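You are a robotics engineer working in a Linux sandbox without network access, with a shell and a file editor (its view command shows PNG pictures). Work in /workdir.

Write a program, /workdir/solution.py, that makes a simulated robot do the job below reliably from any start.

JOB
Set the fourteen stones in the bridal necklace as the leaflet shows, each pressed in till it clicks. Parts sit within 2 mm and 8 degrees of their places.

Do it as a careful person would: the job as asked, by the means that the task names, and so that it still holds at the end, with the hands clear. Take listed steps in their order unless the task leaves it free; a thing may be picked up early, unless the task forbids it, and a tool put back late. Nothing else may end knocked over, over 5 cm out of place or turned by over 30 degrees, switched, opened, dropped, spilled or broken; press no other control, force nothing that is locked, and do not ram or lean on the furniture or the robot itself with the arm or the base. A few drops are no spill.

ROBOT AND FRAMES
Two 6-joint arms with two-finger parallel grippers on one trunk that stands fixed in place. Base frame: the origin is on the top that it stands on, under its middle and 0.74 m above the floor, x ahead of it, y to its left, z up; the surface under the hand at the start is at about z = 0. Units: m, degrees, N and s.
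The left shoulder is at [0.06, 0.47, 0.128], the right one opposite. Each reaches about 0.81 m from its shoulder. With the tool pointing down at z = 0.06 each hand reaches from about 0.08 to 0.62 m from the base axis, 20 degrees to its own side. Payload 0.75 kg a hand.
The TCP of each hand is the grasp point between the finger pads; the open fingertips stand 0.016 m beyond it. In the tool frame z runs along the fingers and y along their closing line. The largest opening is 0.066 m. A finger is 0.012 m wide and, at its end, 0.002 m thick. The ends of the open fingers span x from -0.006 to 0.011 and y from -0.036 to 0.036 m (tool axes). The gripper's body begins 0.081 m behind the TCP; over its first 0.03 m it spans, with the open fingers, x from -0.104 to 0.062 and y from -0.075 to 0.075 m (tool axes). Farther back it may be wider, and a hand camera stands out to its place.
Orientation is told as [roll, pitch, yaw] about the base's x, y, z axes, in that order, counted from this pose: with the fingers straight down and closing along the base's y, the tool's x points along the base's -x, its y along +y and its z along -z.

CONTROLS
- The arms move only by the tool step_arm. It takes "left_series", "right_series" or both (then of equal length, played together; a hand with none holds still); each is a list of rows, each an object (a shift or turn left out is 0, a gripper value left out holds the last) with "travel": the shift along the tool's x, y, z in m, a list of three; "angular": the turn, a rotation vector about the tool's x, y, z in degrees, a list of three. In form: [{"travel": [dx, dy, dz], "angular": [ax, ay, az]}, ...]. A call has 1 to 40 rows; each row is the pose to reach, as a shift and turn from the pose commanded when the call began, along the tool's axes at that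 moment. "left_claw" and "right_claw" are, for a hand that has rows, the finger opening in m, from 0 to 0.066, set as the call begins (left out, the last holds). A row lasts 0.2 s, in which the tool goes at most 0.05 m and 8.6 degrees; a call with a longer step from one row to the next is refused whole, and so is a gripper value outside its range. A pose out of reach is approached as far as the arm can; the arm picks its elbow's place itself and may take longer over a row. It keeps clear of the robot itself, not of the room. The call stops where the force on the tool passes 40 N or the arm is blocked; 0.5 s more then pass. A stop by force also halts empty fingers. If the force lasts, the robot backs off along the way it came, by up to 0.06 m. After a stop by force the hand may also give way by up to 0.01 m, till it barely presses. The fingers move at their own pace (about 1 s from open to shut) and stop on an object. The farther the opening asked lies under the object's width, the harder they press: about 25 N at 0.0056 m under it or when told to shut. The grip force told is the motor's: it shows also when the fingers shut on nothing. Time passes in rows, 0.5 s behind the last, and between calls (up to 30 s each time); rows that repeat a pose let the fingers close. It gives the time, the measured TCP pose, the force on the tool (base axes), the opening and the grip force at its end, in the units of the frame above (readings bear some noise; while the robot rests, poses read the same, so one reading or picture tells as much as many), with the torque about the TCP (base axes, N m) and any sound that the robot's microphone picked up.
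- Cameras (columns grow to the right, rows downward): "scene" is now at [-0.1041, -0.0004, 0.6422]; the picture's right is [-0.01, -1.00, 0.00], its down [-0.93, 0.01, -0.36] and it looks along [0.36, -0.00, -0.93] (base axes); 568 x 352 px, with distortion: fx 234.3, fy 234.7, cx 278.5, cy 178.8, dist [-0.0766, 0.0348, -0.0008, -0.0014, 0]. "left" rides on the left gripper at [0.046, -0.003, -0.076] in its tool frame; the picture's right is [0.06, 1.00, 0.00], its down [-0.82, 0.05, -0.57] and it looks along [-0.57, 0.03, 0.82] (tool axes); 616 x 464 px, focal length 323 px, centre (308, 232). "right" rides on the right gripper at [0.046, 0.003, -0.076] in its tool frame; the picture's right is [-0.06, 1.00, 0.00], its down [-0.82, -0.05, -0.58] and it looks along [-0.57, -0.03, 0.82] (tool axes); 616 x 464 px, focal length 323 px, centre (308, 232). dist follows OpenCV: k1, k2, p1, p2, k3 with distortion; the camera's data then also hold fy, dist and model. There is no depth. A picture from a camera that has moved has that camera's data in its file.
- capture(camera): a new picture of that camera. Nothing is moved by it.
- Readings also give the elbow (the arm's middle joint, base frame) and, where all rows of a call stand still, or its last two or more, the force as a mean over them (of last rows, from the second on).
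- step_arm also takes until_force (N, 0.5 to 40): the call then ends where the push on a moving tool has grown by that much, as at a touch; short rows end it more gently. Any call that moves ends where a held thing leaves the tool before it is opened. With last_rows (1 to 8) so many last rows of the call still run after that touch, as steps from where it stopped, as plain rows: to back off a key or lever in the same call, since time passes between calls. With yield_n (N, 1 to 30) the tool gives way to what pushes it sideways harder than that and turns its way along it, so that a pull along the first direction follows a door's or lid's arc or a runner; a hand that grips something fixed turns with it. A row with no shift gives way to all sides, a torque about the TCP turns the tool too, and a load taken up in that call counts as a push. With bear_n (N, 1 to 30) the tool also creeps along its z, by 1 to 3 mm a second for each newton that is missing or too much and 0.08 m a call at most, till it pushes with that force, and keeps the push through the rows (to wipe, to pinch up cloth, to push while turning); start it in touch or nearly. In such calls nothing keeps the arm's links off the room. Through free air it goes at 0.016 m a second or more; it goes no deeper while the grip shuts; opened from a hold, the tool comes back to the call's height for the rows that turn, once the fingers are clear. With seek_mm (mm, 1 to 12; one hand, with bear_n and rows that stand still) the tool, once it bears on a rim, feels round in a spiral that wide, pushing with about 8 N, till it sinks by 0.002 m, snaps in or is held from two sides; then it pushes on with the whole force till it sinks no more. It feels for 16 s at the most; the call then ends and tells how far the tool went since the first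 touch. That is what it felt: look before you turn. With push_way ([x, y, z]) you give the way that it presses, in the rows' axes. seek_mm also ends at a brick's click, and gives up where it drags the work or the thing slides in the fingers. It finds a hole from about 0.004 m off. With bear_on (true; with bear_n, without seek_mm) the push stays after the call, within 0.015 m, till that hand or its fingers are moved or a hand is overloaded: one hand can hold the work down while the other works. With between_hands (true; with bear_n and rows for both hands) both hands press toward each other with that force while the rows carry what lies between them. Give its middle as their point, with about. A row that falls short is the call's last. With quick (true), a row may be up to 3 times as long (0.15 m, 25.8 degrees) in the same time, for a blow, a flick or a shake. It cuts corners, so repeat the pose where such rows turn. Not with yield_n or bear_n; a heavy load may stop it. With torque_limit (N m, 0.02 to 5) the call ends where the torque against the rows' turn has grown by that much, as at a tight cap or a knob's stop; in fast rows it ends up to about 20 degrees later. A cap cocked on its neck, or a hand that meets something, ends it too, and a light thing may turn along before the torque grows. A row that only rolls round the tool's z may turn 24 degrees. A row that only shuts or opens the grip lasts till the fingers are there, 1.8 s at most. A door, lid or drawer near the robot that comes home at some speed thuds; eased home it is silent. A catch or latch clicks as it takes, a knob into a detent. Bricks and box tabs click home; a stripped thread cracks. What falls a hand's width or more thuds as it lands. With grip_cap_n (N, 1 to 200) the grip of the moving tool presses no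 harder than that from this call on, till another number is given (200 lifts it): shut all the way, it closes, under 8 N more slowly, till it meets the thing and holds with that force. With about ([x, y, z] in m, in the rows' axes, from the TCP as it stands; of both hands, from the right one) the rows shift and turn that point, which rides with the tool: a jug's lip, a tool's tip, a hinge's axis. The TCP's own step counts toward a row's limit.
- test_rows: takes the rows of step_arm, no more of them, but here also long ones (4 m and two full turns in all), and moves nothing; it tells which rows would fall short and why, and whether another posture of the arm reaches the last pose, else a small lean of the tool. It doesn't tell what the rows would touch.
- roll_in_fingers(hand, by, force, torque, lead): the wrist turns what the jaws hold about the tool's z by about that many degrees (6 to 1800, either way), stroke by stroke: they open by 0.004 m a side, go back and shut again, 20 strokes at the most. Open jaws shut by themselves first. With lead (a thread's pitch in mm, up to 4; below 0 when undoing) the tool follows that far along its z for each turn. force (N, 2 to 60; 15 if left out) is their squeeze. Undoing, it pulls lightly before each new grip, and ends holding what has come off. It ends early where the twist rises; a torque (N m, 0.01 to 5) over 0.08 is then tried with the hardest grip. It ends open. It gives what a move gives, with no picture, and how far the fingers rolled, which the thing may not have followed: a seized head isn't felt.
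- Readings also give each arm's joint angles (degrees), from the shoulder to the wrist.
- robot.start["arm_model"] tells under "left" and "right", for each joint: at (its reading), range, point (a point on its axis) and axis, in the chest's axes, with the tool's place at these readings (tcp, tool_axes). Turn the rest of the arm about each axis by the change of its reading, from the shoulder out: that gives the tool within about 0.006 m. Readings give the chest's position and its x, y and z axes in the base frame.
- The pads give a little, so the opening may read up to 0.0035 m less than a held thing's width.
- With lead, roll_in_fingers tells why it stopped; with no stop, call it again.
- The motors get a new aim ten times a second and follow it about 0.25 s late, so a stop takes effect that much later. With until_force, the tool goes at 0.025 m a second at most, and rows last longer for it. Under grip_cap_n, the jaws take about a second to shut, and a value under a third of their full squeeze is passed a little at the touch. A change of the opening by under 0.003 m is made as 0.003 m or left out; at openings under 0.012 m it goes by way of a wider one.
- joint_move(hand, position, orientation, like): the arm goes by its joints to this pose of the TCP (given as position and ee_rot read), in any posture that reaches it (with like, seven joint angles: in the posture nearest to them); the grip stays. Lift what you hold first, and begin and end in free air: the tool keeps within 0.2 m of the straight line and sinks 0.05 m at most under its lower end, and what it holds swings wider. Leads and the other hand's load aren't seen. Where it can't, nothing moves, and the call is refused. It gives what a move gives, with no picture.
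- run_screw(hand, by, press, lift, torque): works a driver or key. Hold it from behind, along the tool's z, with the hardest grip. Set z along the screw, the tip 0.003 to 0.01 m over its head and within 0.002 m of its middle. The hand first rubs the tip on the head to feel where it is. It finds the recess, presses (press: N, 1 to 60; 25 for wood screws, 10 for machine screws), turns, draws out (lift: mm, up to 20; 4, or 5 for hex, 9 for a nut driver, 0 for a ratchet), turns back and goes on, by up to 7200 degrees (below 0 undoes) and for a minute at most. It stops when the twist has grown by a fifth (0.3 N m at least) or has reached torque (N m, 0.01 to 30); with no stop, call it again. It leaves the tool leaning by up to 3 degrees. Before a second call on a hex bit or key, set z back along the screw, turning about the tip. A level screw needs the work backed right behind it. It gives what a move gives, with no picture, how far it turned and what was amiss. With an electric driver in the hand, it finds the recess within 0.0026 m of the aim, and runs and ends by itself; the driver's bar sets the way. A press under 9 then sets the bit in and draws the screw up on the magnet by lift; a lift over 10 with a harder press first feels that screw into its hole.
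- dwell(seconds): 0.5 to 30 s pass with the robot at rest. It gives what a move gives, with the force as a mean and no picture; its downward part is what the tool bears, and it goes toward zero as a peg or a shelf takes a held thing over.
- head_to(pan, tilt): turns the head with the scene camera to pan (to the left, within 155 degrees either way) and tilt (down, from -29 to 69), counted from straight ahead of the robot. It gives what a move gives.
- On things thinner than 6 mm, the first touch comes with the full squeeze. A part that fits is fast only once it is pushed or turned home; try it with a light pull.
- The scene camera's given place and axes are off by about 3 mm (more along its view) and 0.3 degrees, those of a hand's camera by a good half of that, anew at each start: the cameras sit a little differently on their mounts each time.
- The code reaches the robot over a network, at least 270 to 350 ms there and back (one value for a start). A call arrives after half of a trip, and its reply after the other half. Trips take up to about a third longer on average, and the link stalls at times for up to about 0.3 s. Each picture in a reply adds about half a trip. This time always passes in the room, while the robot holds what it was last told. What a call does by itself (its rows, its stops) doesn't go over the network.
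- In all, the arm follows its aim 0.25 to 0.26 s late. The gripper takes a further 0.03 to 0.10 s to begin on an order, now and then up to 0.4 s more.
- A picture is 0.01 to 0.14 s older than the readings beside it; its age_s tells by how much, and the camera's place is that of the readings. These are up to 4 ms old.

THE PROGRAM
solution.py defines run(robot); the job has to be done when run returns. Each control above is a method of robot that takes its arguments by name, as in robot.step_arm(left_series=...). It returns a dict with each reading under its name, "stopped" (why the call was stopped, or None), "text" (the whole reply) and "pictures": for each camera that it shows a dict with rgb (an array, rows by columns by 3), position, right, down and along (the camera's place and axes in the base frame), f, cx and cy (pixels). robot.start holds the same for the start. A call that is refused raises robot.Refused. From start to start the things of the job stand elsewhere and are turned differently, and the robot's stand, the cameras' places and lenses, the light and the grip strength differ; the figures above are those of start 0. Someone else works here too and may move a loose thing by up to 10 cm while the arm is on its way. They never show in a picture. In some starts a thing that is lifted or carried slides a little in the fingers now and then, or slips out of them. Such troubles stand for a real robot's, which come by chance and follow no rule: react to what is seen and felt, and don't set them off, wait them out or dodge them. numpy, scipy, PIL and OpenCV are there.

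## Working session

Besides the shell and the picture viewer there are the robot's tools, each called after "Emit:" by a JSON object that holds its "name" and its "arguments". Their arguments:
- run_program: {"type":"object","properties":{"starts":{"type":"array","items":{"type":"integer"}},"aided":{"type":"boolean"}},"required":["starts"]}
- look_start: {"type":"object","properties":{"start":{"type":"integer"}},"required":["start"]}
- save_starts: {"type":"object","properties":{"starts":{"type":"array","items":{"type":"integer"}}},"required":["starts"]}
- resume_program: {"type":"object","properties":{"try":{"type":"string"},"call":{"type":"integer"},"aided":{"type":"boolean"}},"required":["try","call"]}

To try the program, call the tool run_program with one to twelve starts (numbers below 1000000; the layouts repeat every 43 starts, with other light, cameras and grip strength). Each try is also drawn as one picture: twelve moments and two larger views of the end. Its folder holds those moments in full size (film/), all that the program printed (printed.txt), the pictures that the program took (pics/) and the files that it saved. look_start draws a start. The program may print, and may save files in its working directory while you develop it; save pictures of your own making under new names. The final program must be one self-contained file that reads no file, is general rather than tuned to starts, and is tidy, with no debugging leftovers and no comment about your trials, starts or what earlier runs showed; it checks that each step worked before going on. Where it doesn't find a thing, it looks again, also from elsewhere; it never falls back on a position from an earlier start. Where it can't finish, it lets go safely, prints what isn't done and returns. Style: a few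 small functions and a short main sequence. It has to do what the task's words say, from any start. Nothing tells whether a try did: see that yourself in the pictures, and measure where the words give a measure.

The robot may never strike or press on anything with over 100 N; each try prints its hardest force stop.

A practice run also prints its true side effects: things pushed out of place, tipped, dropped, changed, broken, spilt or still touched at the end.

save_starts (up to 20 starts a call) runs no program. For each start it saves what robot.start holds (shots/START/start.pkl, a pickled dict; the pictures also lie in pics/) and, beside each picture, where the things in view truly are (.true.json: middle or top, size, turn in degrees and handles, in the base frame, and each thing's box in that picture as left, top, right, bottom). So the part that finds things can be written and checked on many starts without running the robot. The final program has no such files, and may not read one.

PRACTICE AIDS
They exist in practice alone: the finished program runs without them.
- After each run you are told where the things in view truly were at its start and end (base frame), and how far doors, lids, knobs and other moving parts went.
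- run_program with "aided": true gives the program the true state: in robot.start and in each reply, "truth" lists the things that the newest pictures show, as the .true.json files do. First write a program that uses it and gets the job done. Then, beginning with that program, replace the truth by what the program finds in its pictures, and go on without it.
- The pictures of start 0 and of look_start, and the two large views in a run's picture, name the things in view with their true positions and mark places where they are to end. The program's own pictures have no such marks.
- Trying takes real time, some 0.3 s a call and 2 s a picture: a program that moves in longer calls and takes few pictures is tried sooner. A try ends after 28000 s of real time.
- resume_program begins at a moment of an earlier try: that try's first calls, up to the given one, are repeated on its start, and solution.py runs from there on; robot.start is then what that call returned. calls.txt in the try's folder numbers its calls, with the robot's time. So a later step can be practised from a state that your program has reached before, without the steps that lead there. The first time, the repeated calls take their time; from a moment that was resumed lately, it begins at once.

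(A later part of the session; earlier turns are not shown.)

View /workdir/pics/m.png

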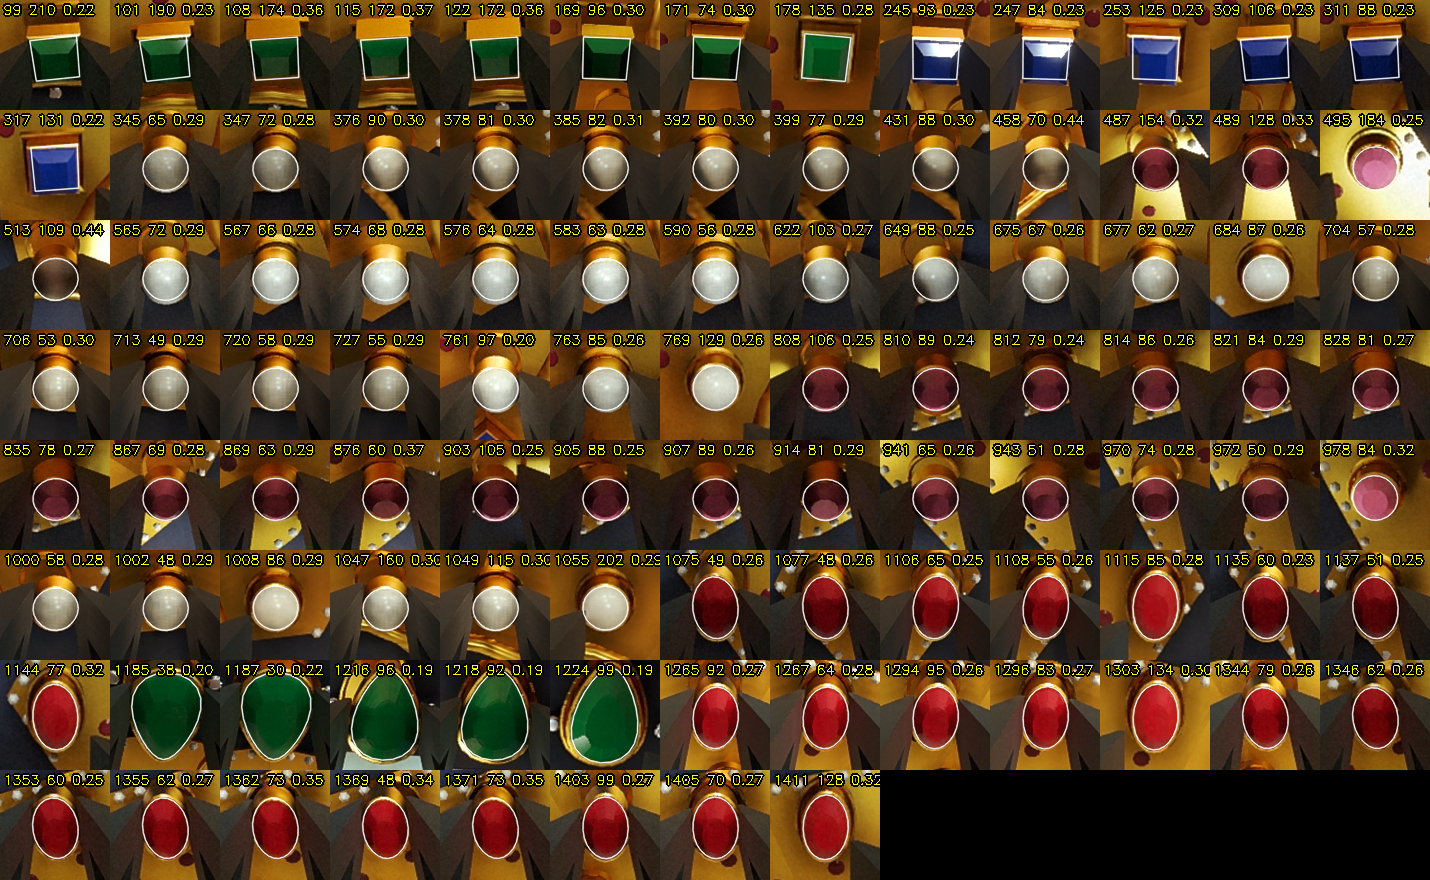

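Emit:
{"name": "run_program", "arguments": {"starts": [0,1,2,5,14,21,32,37], "aided": true}}

```text
start 0: the program ran to its end; ended at 889 s after 562 calls; force stops 0; side effects: none; picture: runs/019_start0/film.png
truly, at the start (base frame, m): green square stone middle [0.083, -0.333, 0.006], turned 137.0 degrees; blue square stone middle [0.353, 0.232, 0.012], turned -170.0 degrees; blue square stone middle [0.151, 0.378, 0.006], turned 114.0 degrees; white pearl stone middle [0.216, -0.288, 0.006], turned 180.0 degrees; white pearl stone middle [0.417, -0.175, 0.006], turned -2.0 degrees; white pearl stone middle [0.205, 0.375, 0.006], turned 145.0 degrees; white pearl stone middle [0.115, 0.055, 0.006], turned -139.0 degrees; pink round stone middle [0.251, -0.156, 0.006], turned 133.0 degrees; pink round stone middle [0.06, -0.1, 0.006], turned 158.0 degrees; red oval stone middle [0.108, -0.09, 0.006], turned -63.0 degrees; red oval stone middle [0.338, 0.165, 0.007], turned 18.0 degrees; red oval stone middle [0.325, -0.124, 0.006], turned 47.0 degrees; red oval stone middle [0.07, 0.236, 0.006], turned -120.0 degrees; green pear stone middle [0.263, -0.372, 0.01], turned 79.0 degrees; bridal necklace middle [0.273, 0.02, 0.015], turned -90.0 degrees; leaflet middle [0.541, -0.016, 0.133], turned -89.0 degrees
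truly, at the end (base frame, m): green square stone middle [0.251, 0.019, 0.02], turned 90.0 degrees; blue square stone middle [0.278, 0.077, 0.02], turned -180.0 degrees; blue square stone middle [0.279, -0.039, 0.02], turned -180.0 degrees; white pearl stone middle [0.185, -0.054, 0.018], turned -178.0 degrees; white pearl stone middle [0.309, -0.052, 0.02], turned -6.0 degrees; white pearl stone middle [0.308, 0.091, 0.02], turned 163.0 degrees; white pearl stone middle [0.115, 0.055, 0.006], turned -139.0 degrees; pink round stone middle [0.194, -0.147, 0.006], turned 130.0 degrees; pink round stone middle [0.322, 0.019, 0.018], turned 152.0 degrees; red oval stone middle [0.108, -0.09, 0.006], turned -63.0 degrees; red oval stone middle [0.338, 0.165, 0.007], turned 18.0 degrees; red oval stone middle [0.325, -0.124, 0.006], turned 47.0 degrees; red oval stone middle [0.07, 0.236, 0.006], turned -120.0 degrees; green pear stone middle [0.263, -0.372, 0.01], turned 79.0 degrees; roller ball middle [0.19, 0.545, 0.018], turned 0.0 degrees; bead mat middle [0.281, 0.258, 0.003], turned -91.0 degrees
solution.py:697: RuntimeWarning: Mean of empty slice.
  around = patch.chances[patch.outline(self.kind, self.T, 3.5) & ~patch.outline(self.kind, self.T, 1.2)].mean(0)
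  ret = um.true_divide(
solution.py:699: RuntimeWarning: invalid value encountered in scalar divide
  self.quality = score * patch.scale ** 2 / inside.sum() * (1 + self.on_gold / 2) - around[GOLD + self.on_gold:].sum()
  562 Not set: pink round, pink round, pearl, pearl, green pear, red oval, red oval, red oval, red oval | 82 setbacks 0 slips

start 1: the program ran to its end; ended at 2505 s after 1620 calls; force stops 1, the hardest at 40 N; side effects: none; picture: runs/019_start1/film.png
truly, at the start (base frame, m): green square stone middle [0.433, -0.185, 0.006], turned -35.0 degrees; blue square stone middle [0.046, 0.121, 0.006], turned -126.0 degrees; blue square stone middle [0.4, 0.128, 0.006], turned 25.0 degrees; white pearl stone middle [0.428, -0.249, 0.006], turned 109.0 degrees; white pearl stone middle [0.113, -0.036, 0.006], turned 68.0 degrees; white pearl stone middle [0.47, 0.114, 0.006], turned 21.0 degrees; white pearl stone middle [0.246, 0.192, 0.012], turned 59.0 degrees; pink round stone middle [0.147, -0.139, 0.006], turned -24.0 degrees; pink round stone middle [0.346, -0.396, 0.006], turned 96.0 degrees; red oval stone middle [0.109, -0.117, 0.006], turned -128.0 degrees; red oval stone middle [0.24, 0.228, 0.012], turned 3.0 degrees; red oval stone middle [0.304, -0.393, 0.006], turned -36.0 degrees; red oval stone middle [0.36, 0.339, 0.006], turned -45.0 degrees; green pear stone middle [0.094, -0.204, 0.006], turned -179.0 degrees; bridal necklace middle [0.323, -0.03, 0.015], turned -90.0 degrees; bead mat middle [0.293, 0.225, 0.003], turned -90.0 degrees
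truly, at the end (base frame, m): green square stone middle [0.34, 0.079, 0.021], turned 2.0 degrees; blue square stone middle [0.37, 0.023, 0.025], turned -88.0 degrees; blue square stone middle [0.365, 0.138, 0.018], turned 3.0 degrees; white pearl stone middle [0.271, 0.081, 0.021], turned 43.0 degrees; white pearl stone middle [0.237, 0.08, 0.018], turned 48.0 degrees; white pearl stone middle [0.346, 0.111, 0.02], turned 68.0 degrees; pink round stone middle [0.332, 0.012, 0.025], turned -12.0 degrees; red oval stone middle [0.109, -0.117, 0.006], turned -128.0 degrees; red oval stone middle [0.24, 0.228, 0.012], turned 2.0 degrees; red oval stone middle [0.304, -0.393, 0.006], turned -36.0 degrees; red oval stone middle [0.36, 0.339, 0.006], turned -45.0 degrees; green pear stone middle [0.094, -0.204, 0.006], turned -179.0 degrees; roller ball middle [0.24, 0.495, 0.018], turned 0.0 degrees; bead mat middle [0.293, -0.285, 0.003], turned -90.0 degrees; roller ball middle [0.24, 0.535, 0.018], turned 0.0 degrees; roller rack middle [0.24, 0.555, 0.008], turned -90.0 degrees
solution.py:697: RuntimeWarning: Mean of empty slice.
  around = patch.chances[patch.outline(self.kind, self.T, 3.5) & ~patch.outline(self.kind, self.T, 1.2)].mean(0)
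  ret = um.true_divide(
solution.py:699: RuntimeWarning: invalid value encountered in scalar divide
  self.quality = score * patch.scale ** 2 / inside.sum() * (1 + self.on_gold / 2) - around[GOLD + self.on_gold:].sum()
 1620 Not set: pearl, pearl, pearl, green pear, red oval, red oval, red oval, red oval | 21 setbacks 0 slips

start 2: the program ran to its end; ended at 1061 s after 667 calls; force stops 0; side effects: none; picture: runs/019_start2/film.png
truly, at the start (base frame, m): green square stone middle [0.306, -0.281, 0.012], turned -161.0 degrees; blue square stone middle [0.151, -0.046, 0.006], turned -79.0 degrees; blue square stone middle [0.186, 0.392, 0.006], turned -146.0 degrees; white pearl stone middle [0.208, -0.213, 0.006], turned 35.0 degrees; white pearl stone middle [0.108, -0.06, 0.006], turned 1.0 degrees; white pearl stone middle [0.139, 0.056, 0.006], turned -157.0 degrees; white pearl stone middle [0.24, 0.162, 0.007], turned 107.0 degrees; pink round stone middle [0.168, -0.24, 0.006], turned 125.0 degrees; pink round stone middle [0.152, -0.114, 0.006], turned -45.0 degrees; red oval stone middle [0.099, -0.229, 0.006], turned 77.0 degrees; red oval stone middle [0.154, 0.329, 0.006], turned 50.0 degrees; red oval stone middle [0.256, -0.192, 0.006], turned -95.0 degrees; red oval stone middle [0.232, 0.206, 0.01], turned -49.0 degrees; green pear stone middle [0.335, -0.18, 0.011], turned -163.0 degrees; bridal necklace middle [0.323, -0.03, 0.015], turned -90.0 degrees; bead mat middle [0.292, -0.298, 0.003], turned -86.0 degrees
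truly, at the end (base frame, m): green square stone middle [0.3, -0.03, 0.022], turned 179.0 degrees; blue square stone middle [0.328, -0.087, 0.02], turned -90.0 degrees; blue square stone middle [0.328, 0.028, 0.02], turned -180.0 degrees; white pearl stone middle [0.208, -0.213, 0.006], turned 35.0 degrees; white pearl stone middle [0.108, -0.06, 0.006], turned 1.0 degrees; white pearl stone middle [0.139, 0.056, 0.006], turned -157.0 degrees; white pearl stone middle [0.24, 0.162, 0.007], turned 107.0 degrees; pink round stone middle [0.168, -0.24, 0.006], turned 125.0 degrees; pink round stone middle [0.152, -0.114, 0.006], turned -45.0 degrees; red oval stone middle [0.099, -0.229, 0.006], turned 77.0 degrees; red oval stone middle [0.154, 0.329, 0.006], turned 50.0 degrees; red oval stone middle [0.256, -0.192, 0.006], turned -95.0 degrees; red oval stone middle [0.232, 0.206, 0.01], turned -49.0 degrees; green pear stone middle [0.335, -0.18, 0.011], turned -163.0 degrees; roller ball middle [0.24, 0.495, 0.018], turned 0.0 degrees; bead mat middle [0.292, -0.298, 0.003], turned -86.0 degrees
  667 Not set: green square, pink round, pink round, pearl, pearl, pearl, pearl, green pear, red oval, red oval, red oval, red oval | 0 setbacks 0 slips

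start 5: the program ran to its end; ended at 2987 s after 1878 calls; force stops 4, the hardest at 62 N; side effects: none; picture: runs/019_start5/film.png
truly, at the start (base frame, m): green square stone middle [0.288, 0.113, 0.006], turned -35.0 degrees; blue square stone middle [0.408, 0.283, 0.012], turned 83.0 degrees; blue square stone middle [0.173, 0.24, 0.006], turned -113.0 degrees; white pearl stone middle [0.096, -0.22, 0.006], turned -73.0 degrees; white pearl stone middle [0.445, -0.238, 0.006], turned -174.0 degrees; white pearl stone middle [0.313, 0.404, 0.006], turned 6.0 degrees; white pearl stone middle [0.094, 0.209, 0.006], turned 115.0 degrees; pink round stone middle [0.058, -0.238, 0.006], turned -113.0 degrees; pink round stone middle [0.444, -0.379, 0.006], turned -122.0 degrees; red oval stone middle [0.353, -0.208, 0.012], turned -66.0 degrees; red oval stone middle [0.105, 0.074, 0.006], turned 80.0 degrees; red oval stone middle [0.281, -0.283, 0.012], turned 5.0 degrees; red oval stone middle [0.399, 0.112, 0.006], turned 118.0 degrees; green pear stone middle [0.244, -0.459, 0.006], turned -53.0 degrees; bead mat middle [0.338, 0.231, 0.003], turned -100.0 degrees; bridal necklace middle [0.323, -0.03, 0.015], turned -90.0 degrees
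truly, at the end (base frame, m): green square stone middle [0.3, -0.03, 0.02], turned 0.0 degrees; blue square stone middle [0.328, 0.027, 0.02], turned 90.0 degrees; blue square stone middle [0.329, -0.088, 0.02], turned -90.0 degrees; white pearl stone middle [0.358, -0.101, 0.02], turned -75.0 degrees; white pearl stone middle [0.308, -0.062, 0.02], turned -109.0 degrees; white pearl stone middle [0.237, 0.056, 0.018], turned -30.0 degrees; white pearl stone middle [0.358, 0.041, 0.02], turned 115.0 degrees; pink round stone middle [0.29, -0.097, 0.022], turned -75.0 degrees; pink round stone middle [0.29, 0.037, 0.02], turned -122.0 degrees; red oval stone middle [0.353, -0.208, 0.012], turned -66.0 degrees; red oval stone middle [0.105, 0.074, 0.006], turned 80.0 degrees; red oval stone middle [0.281, -0.283, 0.012], turned 5.0 degrees; red oval stone middle [0.399, 0.112, 0.006], turned 118.0 degrees; green pear stone middle [0.244, -0.459, 0.006], turned -53.0 degrees; roller ball middle [0.237, 0.497, 0.018], turned -2.0 degrees; roller ball middle [0.238, 0.537, 0.018], turned -1.0 degrees
solution.py:697: RuntimeWarning: Mean of empty slice.
  around = patch.chances[patch.outline(self.kind, self.T, 3.5) & ~patch.outline(self.kind, self.T, 1.2)].mean(0)
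  ret = um.true_divide(
solution.py:699: RuntimeWarning: invalid value encountered in scalar divide
  self.quality = score * patch.scale ** 2 / inside.sum() * (1 + self.on_gold / 2) - around[GOLD + self.on_gold:].sum()
 1878 Not set: pearl, green pear, red oval, red oval, red oval, red oval | 22 setbacks 0 slips

start 14: the program ran to its end; ended at 3044 s after 1912 calls; force stops 1, the hardest at 48 N; side effects: nk stone6 is still touched; picture: runs/019_start14/film.png
truly, at the start (base frame, m): green square stone middle [0.468, -0.268, 0.006], turned 124.0 degrees; blue square stone middle [0.394, 0.139, 0.006], turned -54.0 degrees; blue square stone middle [0.364, 0.187, 0.012], turned 2.0 degrees; white pearl stone middle [0.095, -0.321, 0.006], turned -38.0 degrees; white pearl stone middle [0.126, -0.058, 0.006], turned 120.0 degrees; white pearl stone middle [0.43, 0.294, 0.006], turned 82.0 degrees; white pearl stone middle [0.192, 0.365, 0.006], turned 40.0 degrees; pink round stone middle [0.166, -0.035, 0.006], turned 139.0 degrees; pink round stone middle [0.366, -0.193, 0.007], turned -149.0 degrees; red oval stone middle [0.183, -0.381, 0.006], turned 156.0 degrees; red oval stone middle [0.171, 0.131, 0.006], turned 75.0 degrees; red oval stone middle [0.258, -0.18, 0.006], turned 26.0 degrees; red oval stone middle [0.057, 0.194, 0.006], turned -77.0 degrees; green pear stone middle [0.13, 0.016, 0.006], turned 13.0 degrees; bridal necklace middle [0.323, -0.03, 0.015], turned -90.0 degrees; leaflet middle [0.573, -0.016, 0.133], turned -98.0 degrees
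truly, at the end (base frame, m): green square stone middle [0.3, -0.031, 0.02], turned 90.0 degrees; blue square stone middle [0.328, 0.027, 0.02], turned -90.0 degrees; blue square stone middle [0.329, -0.089, 0.02], turned 1.0 degrees; white pearl stone middle [0.358, 0.041, 0.02], turned -69.0 degrees; white pearl stone middle [0.308, 0.001, 0.02], turned 135.0 degrees; white pearl stone middle [0.359, -0.102, 0.02], turned 78.0 degrees; white pearl stone middle [0.301, -0.442, 0.205], turned 110.0 degrees; pink round stone middle [0.29, 0.036, 0.02], turned 153.0 degrees; pink round stone middle [0.291, -0.098, 0.02], turned 30.0 degrees; red oval stone middle [0.183, -0.381, 0.006], turned 156.0 degrees; red oval stone middle [0.171, 0.131, 0.006], turned 75.0 degrees; red oval stone middle [0.258, -0.18, 0.006], turned 26.0 degrees; red oval stone middle [0.057, 0.194, 0.006], turned -77.0 degrees; green pear stone middle [0.13, 0.016, 0.006], turned 13.0 degrees; roller ball middle [0.24, 0.495, 0.018], turned 0.0 degrees; roller ball middle [0.24, 0.535, 0.018], turned 0.0 degrees
 1912 Not set: pink round, pearl, green pear, red oval, red oval, red oval, red oval | 22 setbacks 0 slips

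start 21: the program ran to its end; ended at 1298 s after 778 calls; force stops 0; side effects: none; picture: runs/019_start21/film.png
truly, at the start (base frame, m): green square stone middle [0.145, -0.281, 0.007], turned 180.0 degrees; blue square stone middle [0.352, 0.175, 0.006], turned 86.0 degrees; blue square stone middle [0.279, 0.239, 0.012], turned 46.0 degrees; white pearl stone middle [0.099, -0.29, 0.006], turned 105.0 degrees; white pearl stone middle [0.17, -0.398, 0.006], turned -62.0 degrees; white pearl stone middle [0.05, 0.149, 0.006], turned 169.0 degrees; white pearl stone middle [0.144, 0.135, 0.006], turned -101.0 degrees; pink round stone middle [0.248, -0.223, 0.012], turned -9.0 degrees; pink round stone middle [0.482, -0.279, 0.006], turned 133.0 degrees; red oval stone middle [0.331, -0.172, 0.01], turned 73.0 degrees; red oval stone middle [0.085, -0.018, 0.006], turned -134.0 degrees; red oval stone middle [0.401, -0.243, 0.006], turned -26.0 degrees; red oval stone middle [0.33, 0.24, 0.011], turned 84.0 degrees; green pear stone middle [0.048, -0.112, 0.006], turned 110.0 degrees; bridal necklace middle [0.273, 0.02, 0.015], turned -90.0 degrees; leaflet middle [0.536, 0.015, 0.133], turned -92.0 degrees
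truly, at the end (base frame, m): green square stone middle [0.251, 0.02, 0.02], turned 0.0 degrees; blue square stone middle [0.279, -0.038, 0.02], turned 91.0 degrees; blue square stone middle [0.278, 0.078, 0.02], turned 0.0 degrees; white pearl stone middle [0.099, -0.29, 0.006], turned 105.0 degrees; white pearl stone middle [0.17, -0.398, 0.006], turned -62.0 degrees; white pearl stone middle [0.05, 0.149, 0.006], turned 169.0 degrees; white pearl stone middle [0.144, 0.135, 0.006], turned -101.0 degrees; pink round stone middle [0.248, -0.223, 0.012], turned -9.0 degrees; pink round stone middle [0.482, -0.279, 0.006], turned 133.0 degrees; red oval stone middle [0.331, -0.172, 0.01], turned 73.0 degrees; red oval stone middle [0.085, -0.018, 0.006], turned -134.0 degrees; red oval stone middle [0.401, -0.243, 0.006], turned -26.0 degrees; red oval stone middle [0.33, 0.24, 0.011], turned 83.0 degrees; green pear stone middle [0.048, -0.112, 0.006], turned 110.0 degrees; bead mat middle [0.243, 0.275, 0.003], turned -90.0 degrees; roller ball middle [0.19, 0.545, 0.018], turned 0.0 degrees
  778 Not set: green square, pink round, pink round, pearl, pearl, pearl, pearl, green pear, red oval, red oval, red oval, red oval | 2 setbacks 0 slips

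start 32: the program ran to its end; ended at 1494 s after 879 calls; force stops 0; side effects: none; picture: runs/019_start32/film.png
truly, at the start (base frame, m): green square stone middle [0.424, -0.201, 0.006], turned -156.0 degrees; blue square stone middle [0.357, 0.362, 0.006], turned 33.0 degrees; blue square stone middle [0.42, 0.184, 0.006], turned -174.0 degrees; white pearl stone middle [0.353, -0.356, 0.007], turned 8.0 degrees; white pearl stone middle [0.438, -0.251, 0.006], turned 123.0 degrees; white pearl stone middle [0.436, 0.24, 0.006], turned 92.0 degrees; white pearl stone middle [0.058, 0.169, 0.006], turned -21.0 degrees; pink round stone middle [0.091, -0.315, 0.006], turned -2.0 degrees; pink round stone middle [0.08, -0.26, 0.006], turned 90.0 degrees; red oval stone middle [0.263, -0.183, 0.007], turned 96.0 degrees; red oval stone middle [0.173, 0.05, 0.006], turned 104.0 degrees; red oval stone middle [0.283, -0.409, 0.006], turned 30.0 degrees; red oval stone middle [0.224, 0.266, 0.012], turned 77.0 degrees; green pear stone middle [0.33, -0.185, 0.011], turned -44.0 degrees; bridal necklace middle [0.323, -0.03, 0.015], turned -90.0 degrees; bead mat middle [0.287, -0.277, 0.003], turned -79.0 degrees
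truly, at the end (base frame, m): green square stone middle [0.301, -0.031, 0.02], turned -180.0 degrees; blue square stone middle [0.328, 0.027, 0.02], turned 0.0 degrees; blue square stone middle [0.287, 0.005, 0.021], turned -22.0 degrees; white pearl stone middle [0.353, -0.356, 0.007], turned 8.0 degrees; white pearl stone middle [0.438, -0.251, 0.006], turned 123.0 degrees; white pearl stone middle [0.436, 0.24, 0.006], turned 92.0 degrees; white pearl stone middle [0.058, 0.169, 0.006], turned -21.0 degrees; pink round stone middle [0.091, -0.315, 0.006], turned -2.0 degrees; pink round stone middle [0.08, -0.26, 0.006], turned 90.0 degrees; red oval stone middle [0.249, 0.044, 0.019], turned 1.0 degrees; red oval stone middle [0.173, 0.05, 0.006], turned 104.0 degrees; red oval stone middle [0.283, -0.409, 0.006], turned 30.0 degrees; red oval stone middle [0.224, 0.266, 0.012], turned 77.0 degrees; green pear stone middle [0.332, -0.184, 0.012], turned -45.0 degrees; roller ball middle [0.24, 0.495, 0.018], turned 0.0 degrees; roller ball middle [0.24, 0.535, 0.018], turned 0.0 degrees
  879 Not set: blue square, pink round, pink round, pearl, pearl, pearl, pearl, green pear, red oval, red oval, red oval, red oval | 5 setbacks 0 slips

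start 37: the program ran to its end; ended at 2764 s after 1875 calls; force stops 1, the hardest at 48 N; side effects: none; picture: runs/019_start37/film.png
truly, at the start (base frame, m): green square stone middle [0.069, -0.15, 0.006], turned 130.0 degrees; blue square stone middle [0.1, -0.042, 0.006], turned -27.0 degrees; blue square stone middle [0.353, 0.179, 0.006], turned -117.0 degrees; white pearl stone middle [0.413, -0.427, 0.006], turned -8.0 degrees; white pearl stone middle [0.359, -0.303, 0.007], turned 91.0 degrees; white pearl stone middle [0.138, -0.115, 0.006], turned -122.0 degrees; white pearl stone middle [0.083, 0.132, 0.007], turned -6.0 degrees; pink round stone middle [0.303, -0.374, 0.012], turned 51.0 degrees; pink round stone middle [0.214, -0.392, 0.012], turned -15.0 degrees; red oval stone middle [0.1, -0.313, 0.006], turned 39.0 degrees; red oval stone middle [0.147, 0.15, 0.012], turned -6.0 degrees; red oval stone middle [0.276, -0.275, 0.012], turned -132.0 degrees; red oval stone middle [0.206, 0.36, 0.006], turned -31.0 degrees; green pear stone middle [0.378, -0.282, 0.006], turned 132.0 degrees; gold attar cap middle [0.31, 0.53, 0.017], turned 0.0 degrees; bead mat middle [0.238, -0.323, 0.003], turned -90.0 degrees
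truly, at the end (base frame, m): green square stone middle [0.251, -0.081, 0.02], turned 90.0 degrees; blue square stone middle [0.279, -0.139, 0.02], turned 1.0 degrees; blue square stone middle [0.278, -0.023, 0.02], turned -90.0 degrees; white pearl stone middle [0.258, -0.113, 0.02], turned -14.0 degrees; white pearl stone middle [0.308, -0.009, 0.02], turned 56.0 degrees; white pearl stone middle [0.309, -0.152, 0.02], turned -124.0 degrees; white pearl stone middle [0.258, -0.049, 0.02], turned -168.0 degrees; pink round stone middle [0.24, -0.014, 0.02], turned 56.0 degrees; pink round stone middle [0.241, -0.148, 0.02], turned -10.0 degrees; red oval stone middle [0.219, -0.105, 0.02], turned 88.0 degrees; red oval stone middle [0.219, -0.057, 0.02], turned -90.0 degrees; red oval stone middle [0.279, -0.178, 0.02], turned -92.0 degrees; red oval stone middle [0.278, 0.016, 0.02], turned -89.0 degrees; green pear stone middle [0.186, -0.081, 0.02], turned -90.0 degrees; roller ball middle [0.188, 0.447, 0.018], turned -1.0 degrees; gold attar cap middle [0.31, 0.53, 0.017], turned 0.0 degrees
 1875 All fourteen stones are set. | 19 setbacks 0 slips
```

```bash
cd /workdir && ls && wc -l src/*.py && cat src/a_geo.py src/b_arm.py
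```

```text
allt.pk
build.sh
dev.py
ed.py
fits.pk
mont.py
old
pics
runs
s1.py
s2.py
s3.py
s4.py
s5.py
s6.py
s7.py
shots
show.py
solution.py
src
start0
t10.py
t6.py
tab.py
tab2.py
util.py
  151 src/a_geo.py
  228 src/b_arm.py
   77 src/c_room.py
  117 src/d_neck.py
   34 src/dbg.py
  164 src/e_stone.py
  173 src/f_hand.py
  159 src/g_job.py
   35 src/x_collect.py
 1138 total
"""Sets the fourteen stones in the bridal necklace.

Lengths are in millimetres. Poses are 4 x 4 matrices in the robot's base frame.
"""
import itertools
import re

import cv2
import numpy as np
from numpy.linalg import inv, norm
from scipy.optimize import least_squares
from scipy.spatial.transform import Rotation
from scipy.special import softmax


class Setback(Exception):
    """A step did not work out."""


# ---------------------------------------------------------------- geometry

DOWN = np.diag([-1., 1., -1.])


def pose(p=(0, 0, 0), R=np.eye(3)):
    T = np.eye(4)
    T[:3, :3], T[:3, 3] = R, p
    return T


def rot(degrees):
    return Rotation.from_rotvec(degrees, degrees=True).as_matrix()


def turn_of(R):
    return Rotation.from_matrix(R[:3, :3]).as_rotvec(degrees=True)


def apply(T, X):
    return np.asarray(X) @ T[:3, :3].T + T[:3, 3]


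def unit(v):
    return v / (norm(v, axis=-1, keepdims=True) + 1e-9)


def polar(r, degrees):
    """Points round the necklace's ring; 0 degrees is towards the pendant."""
    a = np.radians(degrees)
    return np.stack([-r * np.cos(a), r * np.sin(a)], -1)


def tool_pose(p, yaw=0, lean=0):
    """Fingers down, turned by yaw and leaning about their closing line."""
    return pose(p, rot([0, 0, yaw]) @ rot([0, lean, 0]) @ DOWN)


def raised(T, dz):
    return pose([0, 0, dz]) @ T


def backed(tool, distance):
    return tool @ pose([0, 0, -distance])


def above(tool):
    """Where the way down to a working pose begins."""
    return raised(backed(tool, 25), 25)


def yaw_of(T):
    return np.degrees(np.arctan2(-T[0, 1], T[1, 1]))


def tilt_of(T):
    return np.degrees(np.arccos(np.clip(T[2, 2], -1, 1)))


def wrapped(degrees):
    return (degrees + 180) % 360 - 180


def box(xs, ys, zs):
    return np.array(list(itertools.product(xs, ys, zs)), float)


def camera_pose(picture):
    axes = np.array([picture['right'], picture['down'], picture['along']]).T
    return pose(np.array(picture['position']) * 1000, Rotation.from_matrix(axes).as_matrix())


class View:
    """A picture without distortion, and the pose of the camera that took it."""

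    def __init__(self, picture, T=None):
        self.f, self.centre = picture['f'], np.array([picture['cx'], picture['cy']], float)
        self.T = camera_pose(picture) if T is None else T
        self.rgb = np.float32(picture['rgb'])
        self.seen = np.ones(self.rgb.shape[:2], np.uint8)
        if 'dist' in picture:
            K = np.array([[self.f, 0, picture['cx']], [0, self.f, picture['cy']], [0, 0, 1]])
            self.rgb = cv2.undistort(self.rgb, K, np.array(picture['dist'], float))

    def project(self, X, T=None):
        T = self.T if T is None else T
        c = (np.asarray(X) - T[:3, 3]) @ T[:3, :3]
        return c[..., :2] / np.maximum(c[..., 2:], 1) * self.f + self.centre

    def on_level(self, uv, z):
        """Where the rays through these pixels meet the height z."""
        d = (np.asarray(uv) - self.centre) / self.f
        d = np.concatenate([d, np.ones(d.shape[:-1] + (1,))], -1) @ self.T[:3, :3].T
        return self.T[:3, 3] + d * (z - self.T[2, 3]) / np.minimum(d[..., 2:], -1e-3)


def sample(image, uv, outside=0.):
    uv = np.float32(uv)
    return cv2.remap(image, uv[..., 0], uv[..., 1], cv2.INTER_LINEAR, borderValue=(outside,) * 4)


def running_sums(image):
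    """Sums along the rows, for hull_sums."""
    image = np.float32(image)
    image[[0, -1]] = image[:, [0, -1]] = 0
    return np.cumsum(image, 1) - image / 2


def hull_sums(running, uv, n=160):
    """Sums of an image over the convex hull of each set of pixels (Green's theorem)."""
    corners = np.take_along_axis(uv, (uv @ polar(1, np.arange(365, 0, -10)).T).argmax(1)[..., None], 1)
    lengths = np.cumsum(norm(np.diff(corners, axis=1, prepend=corners[:, :1]), axis=2) + 1e-6, 1)
    index = 2 * np.arange(len(uv))[:, None]
    u, v = (np.interp(np.linspace(1e-6, 1, 2 * n + 1) + index, (lengths / lengths[:, -1:] + index).ravel(), c.ravel())
            for c in (corners[..., 0], corners[..., 1]))
    values = cv2.remap(running, np.float32(u[:, 1::2]), np.float32(v[:, 1::2]), cv2.INTER_LINEAR, borderMode=cv2.BORDER_REPLICATE)
    return np.einsum('hnc,hn->hc', values.reshape(len(uv), n, -1), np.diff(v[:, ::2]))


def search(score, x, spread, rounds=14, size=100):
    """The numbers near x with the highest score, and that score (cross-entropy method)."""
    random, x, cov = np.random.default_rng(0), np.array(x, float), np.diag(np.square(spread))
    for _ in range(rounds):
        tries = random.multivariate_normal(x, cov, size)
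        steps = tries[np.argsort(-score(tries))[:size // 7]] - x
        x, cov = x + steps.mean(0), .2 * cov + .8 * steps.T @ steps / len(steps)
    return x, score(x[None])[0]


def placed(points, shifts, turns):
    """Copies of the points for each shift and rotation matrix."""
    return points @ turns.transpose(0, 2, 1) + shifts[:, None]


# ---------------------------------------------------------------- arms

JOINTS = [0, 1, 3, 4, 5, 6]
STIFFNESS = np.array([43, 265, 227, 10.35, 37.1, 10.4]) * 17.45  # N mm a degree
SWING = np.array([1.2, -1.5, 0, 1.5, 0, 1.5])  # takes up each joint's friction from one side
REACH = 558  # from the base, with the fingers down
# Points of the gripper, in the tool frame.
PINCH = np.array([2.5, 0, 13.5])
TIPS = box([-4, 9], [0], [17])
FINGER = np.array([[9, -1, 16], [-4, -1, 16], [-22, -1, -70], [10, 70, -70], [20, 50, -30], [14, 14, -15]])
GRIPPER = np.r_[box([-26, 0, 31], [-42, -20, 0, 20, 42], [-44]),
                box([-25, 25], [-77, -50, -25, 0, 25, 50, 77], [-78, -102]),
                box([60], [-15, 0, 15], [-75, -100]),
                box([-113, -90, -65], [-30, 0, 30], [-104, -145]),
                box([-33, 33], [-33, 33], [-130, -170, -215])]


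def tip_height(tool):
    return apply(tool, TIPS)[:, 2].min()


class Arm:
    """One arm, moved by joint angles. Its readings are off by `offset`, and it rests `lag` short of its command."""

    def __init__(self, robot, side, room):
        model, chest = robot.start['arm_model'][side], np.array(robot.start['chest position'])
        self.robot, self.side, self.room = robot, side, room
        self.zero, self.limits = np.array(model['at'])[JOINTS], np.array(model['range'])[JOINTS]
        self.points, self.axes = (np.array(model['point'])[JOINTS] + chest) * 1000, unit(np.array(model['axis'])[JOINTS])
        self.home = pose((model['tcp'] + chest) * 1000, Rotation.from_matrix(np.array(model['tool_axes']).T).as_matrix())
        self.base, self.sign = self.points[0, :2], np.sign(self.points[0, 1])
        self.offset, self.lag, self.clicked, self.whites = np.zeros(6), np.zeros(6), False, []
        self.necklace = self.stone = self.held = None
        self.read(robot.start)
        self.command = self.q.copy()
        self.mount = inv(self.tool()) @ camera_pose(robot.start['pictures'][side])

    def kinematics(self, q):
        """The tool's pose, and its shift (mm) and turn (degrees) for a degree of each joint."""
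        T, points, axes = np.eye(4), [], []
        for p, a, R in zip(self.points, self.axes, rot(self.axes * (q - self.zero)[:, None])):
            points.append(apply(T, p))
            axes.append(T[:3, :3] @ a)
            T = T @ pose(p - R @ p, R)
        T = T @ self.home
        return T, np.r_[np.radians(np.cross(axes, T[:3, 3] - points)).T, np.array(axes).T]

    def tool(self, q=None):
        return self.kinematics((self.q if q is None else q) + self.offset)[0]

    def distance(self, point):
        return norm(point[:2] - self.base)

    def joints_for(self, goal, start=None, damping=0):
        """Joint readings that put the tool at goal, or None."""
        if start is None:
            bearing = np.degrees(np.arctan2(*(goal[:2, 3] - self.base)[::-1]))
            start = np.array([-self.sign * bearing, 20, 70, 0, 85, wrapped(self.sign * (yaw_of(goal) - bearing))])
        q = start.copy()
        for _ in range(25):
            T, J = self.kinematics(q + self.offset)
            miss = np.r_[goal[:3, 3] - T[:3, 3], turn_of(goal @ inv(T))]
            step = np.linalg.solve(J.T @ J + (damping + 1e-3) * np.eye(6), J.T @ miss + damping * (start - q))
            q += step / max(1, abs(step).max() / 20)
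            if abs(step).max() < 1e-3:
                inside = (q > self.limits[:, 0] + 4).all() and (q < self.limits[:, 1] - 4).all() and q[2] > 20
                return q if damping or inside and abs(miss).max() < .1 else None

    def clearance(self, q):
        """The least gap between the room and the gripper or the elbow."""
        turn, back = np.radians(q[0]), np.radians(-q[1])
        elbow = self.base[1] + self.sign * ((300 * np.sin(back) + 25) * np.sin(turn) + 60 * abs(np.cos(turn)))
        return min(self.room.clearance(self.tool(q)), elbow - self.room.side_wall + 10)

    def can_reach(self, goal):
        q = self.joints_for(goal) if self.room.clearance(goal) > 6 else None
        return q is not None and self.clearance(q) > 6

    def read(self, reply):
        get = lambda name: np.array(reply[f'{self.side}_{name}'])
        read = pose(get('position') * 1000, Rotation.from_euler('xyz', get('ee_rot'), degrees=True).as_matrix() @ DOWN)
        self.q = self.joints_for(read, get('joint angles')[JOINTS] - self.offset, damping=3) + self.offset
        self.opening = get('opening') * 1000
        for sound in re.findall('snap|pop', str(reply.get('heard'))):
            self.clicked = sound == 'snap'

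    def series(self, path):
        """The rows of one call for as much of the path as it can take."""
        back = inv(self.kinematics(self.command)[0])
        steps = itertools.takewhile(lambda D: norm(turn_of(D)) < 150, (back @ self.kinematics(q)[0] for q in path[:40]))
        return {self.side + '_series': [dict(travel=list(D[:3, 3] / 1000), angular=list(turn_of(D))) for D in steps]}

    def allows(self, path):
        """Whether the robot's own body is out of the way."""
        return 'every row is in reach' in self.robot.test_rows(**self.series(path))['text']

    def play(self, corners, opening=None, tested=False):
        """Commands these joint angles in turn; tells whether the robot allowed it."""
        path, claw = [], {} if opening is None else {self.side + '_claw': opening / 1000}
        for a, b in zip([self.command] + corners, corners):
            A, B = self.kinematics(a)[0], self.kinematics(b)[0]
            rows = int(max(norm(A[:3, 3] - B[:3, 3]) / 35, norm(turn_of(A @ inv(B))) / 7.5, abs(a - b).max() / 8)) + 1
            path += list(np.linspace(a, b, rows + 1)[1:])
        while path:
            if tested and not self.allows(path):
                return False
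            series = self.series(path)
            rows = len(series[self.side + '_series'])
            reply = self.robot.step_arm(**series, **claw)
            self.read(reply)
            self.command, path = path[rows - 1], path[rows:]
            if reply['stopped'] or 'out of reach' in reply['text']:
                self.command = self.q + self.lag * ('now the measured one' not in reply['text'])
                raise Setback(f'the {self.side} arm was stopped')
        return True

    def straight(self, a, b):
        """Joint angles from a to b that keep the TCP on a straight line."""
        A, B = self.tool(a), self.tool(b)
        path = []
        for s in np.linspace(0, 1, int(max(norm(A[:3, 3] - B[:3, 3]) / 33, abs(a - b).max() / 7)) + 2)[1:]:
            q = a + (b - a) * s
            exact = self.joints_for(pose((A + (B - A) * s)[:3, 3], self.tool(q)[:3, :3]), q)
            path.append(q if exact is None else exact)
        return path

    def withdraw(self):
        """Lifts the fingers clear of the table and the stones."""
        if tip_height(self.tool()) < 36:
            path = [self.joints_for(T, self.q, damping=.01) for T in (backed(self.tool(), 25), above(self.tool()))]
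            self.play([q + self.lag for q in path])
        if abs(self.command - self.lag - self.q).max() > 3:
            self.command = self.q + self.lag

    def travel(self, goal, opening=None):
        """Goes to a pose in free air, by a detour if need be; tells whether there was a way."""
        if not self.can_reach(goal):
            return False
        self.withdraw()
        end = self.joints_for(goal)
        hub = self.joints_for(tool_pose([250, 220 * self.sign, max(goal[2, 3], 90)]))
        for detour in range(4):
            start = self.command - self.lag
            corners = ([], [np.r_[start[:5], end[5]]], [np.r_[end[:5], start[5]]],
                       [np.r_[hub[:5], start[5]], np.r_[hub[:5], end[5]]])[detour]
            path = sum((self.straight(a, b) for a, b in zip([start] + corners, corners + [end])), [])
            clear = min(map(self.clearance, path)) > min(3, self.clearance(start) - 4)
            if clear and self.play([q + self.lag for q in path], opening, tested=True):
                return True
        return False

    def approach(self, goal, opening=None):
        """Goes to just above a working pose; tells whether the arm can go on from there."""
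        if not (self.can_reach(goal) and self.can_reach(raised(goal, -5)) and self.travel(above(goal), opening)):
            return False
        low = self.joints_for(raised(goal, -5)) + self.lag
        return self.allows([self.command + SWING, low + SWING, low])

    def land(self, goal, rise=20, contact=False):
        """Comes down on a pose, always in the same way, so that the lag repeats and can be learned."""
        high, low = self.joints_for(backed(goal, rise), self.q), self.joints_for(goal, self.q)
        if high is None or low is None:
            raise Setback(f'the {self.side} arm cannot reach down')
        path = [high + SWING, high + SWING, high, high, *np.linspace(high, low, 5)[1:]]
        if self.tool()[2, 3] < self.tool(high)[2, 3] - 5:
            path.insert(0, self.q + high - low + SWING * [0, 1, 0, 0, 0, 0])
        self.play([q + self.lag for q in path])
        T, J = self.kinematics(self.q + self.offset)
        sideways = np.linalg.solve(J, np.r_[goal[:2, 3] - T[:2, 3], 0, 0, 0, turn_of(goal @ inv(T))[2]])
        self.lag = np.clip(self.lag + (.6 * sideways if contact else (low - self.q) * [.9, .9, .9, .9, .5, .9]), -3, 3)

    def pushing(self):
        """The change of the command that makes the tool push down with one newton."""
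        return -np.degrees(self.kinematics(self.q + self.offset)[1][2]) / STIFFNESS

    def touch(self, goal, rise=20):
        """Lands just over a pose and goes on down till something bears the tool."""
        self.land(raised(goal, 2), rise, contact=True)
        J = self.kinematics(self.q + self.offset)[1]
        step = np.clip(-5 * J[2] @ self.pushing(), 2.5, 6)
        while self.tool()[2, 3] > goal[2, 3] - 14:
            height = self.tool()[2, 3]
            self.play([self.command + np.linalg.solve(J, [0, 0, -step, 0, 0, 0])])
            if height - self.tool()[2, 3] < step * .45:
                return
        raise Setback('no ground was felt')

    def press(self, forces):
        """Pushes straight down with these forces in turn till a click is heard, and eases off."""
        for force in forces:
            if not self.clicked:
                self.push(force)
                log('press', self, f=force) #DEBUG
        self.push(2)

    def push(self, force):
        self.play([*np.linspace(self.command, self.q + self.lag + self.pushing() * force, 4)[[1, 2, 3, 3]]])

    def grip(self, opening):
        self.play([self.command], opening)

    def let_go(self):
        self.stone = None
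        self.grip(self.opening + 9)

    def look(self):
        view = View(self.robot.capture(camera=self.side)['pictures'][self.side], self.tool() @ self.mount)
        for side in (-1, 1):
            outline = view.project((FINGER + [0, self.opening / 2, 0]) * [1, side, 1], self.mount)
            cv2.fillConvexPoly(view.seen, cv2.convexHull(np.int32(outline)), 0)
        if self.tool()[2, 3] > 180 or not self.whites:
            self.whites.append(table_colour(view))
        view.white = np.median(self.whites, 0)
        return view

    def look_at(self, target, ahead, yaw, lean=0):
        """A view with the target at a point ahead of the tool, from near this yaw and lean; None if there is no way."""
        options = box(range(-180, 180, 15), [lean, 0, 15, -15, 30, -30], [0])
        for turn, leaning, _ in sorted(options, key=lambda o: abs(o[0]) + 2 * abs(o[1] - lean)):
            if self.travel(tool_pose(target, yaw + turn, leaning) @ pose(-np.array(ahead)), 66):
                return self.look()

    def park(self):
        """Goes out of the other arm's way; tells whether it got there."""
        goal = tool_pose([290, 410 * self.sign, 200])
        return norm((self.tool() - goal)[:3, 3]) < 30 or self.travel(goal, 66)
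```

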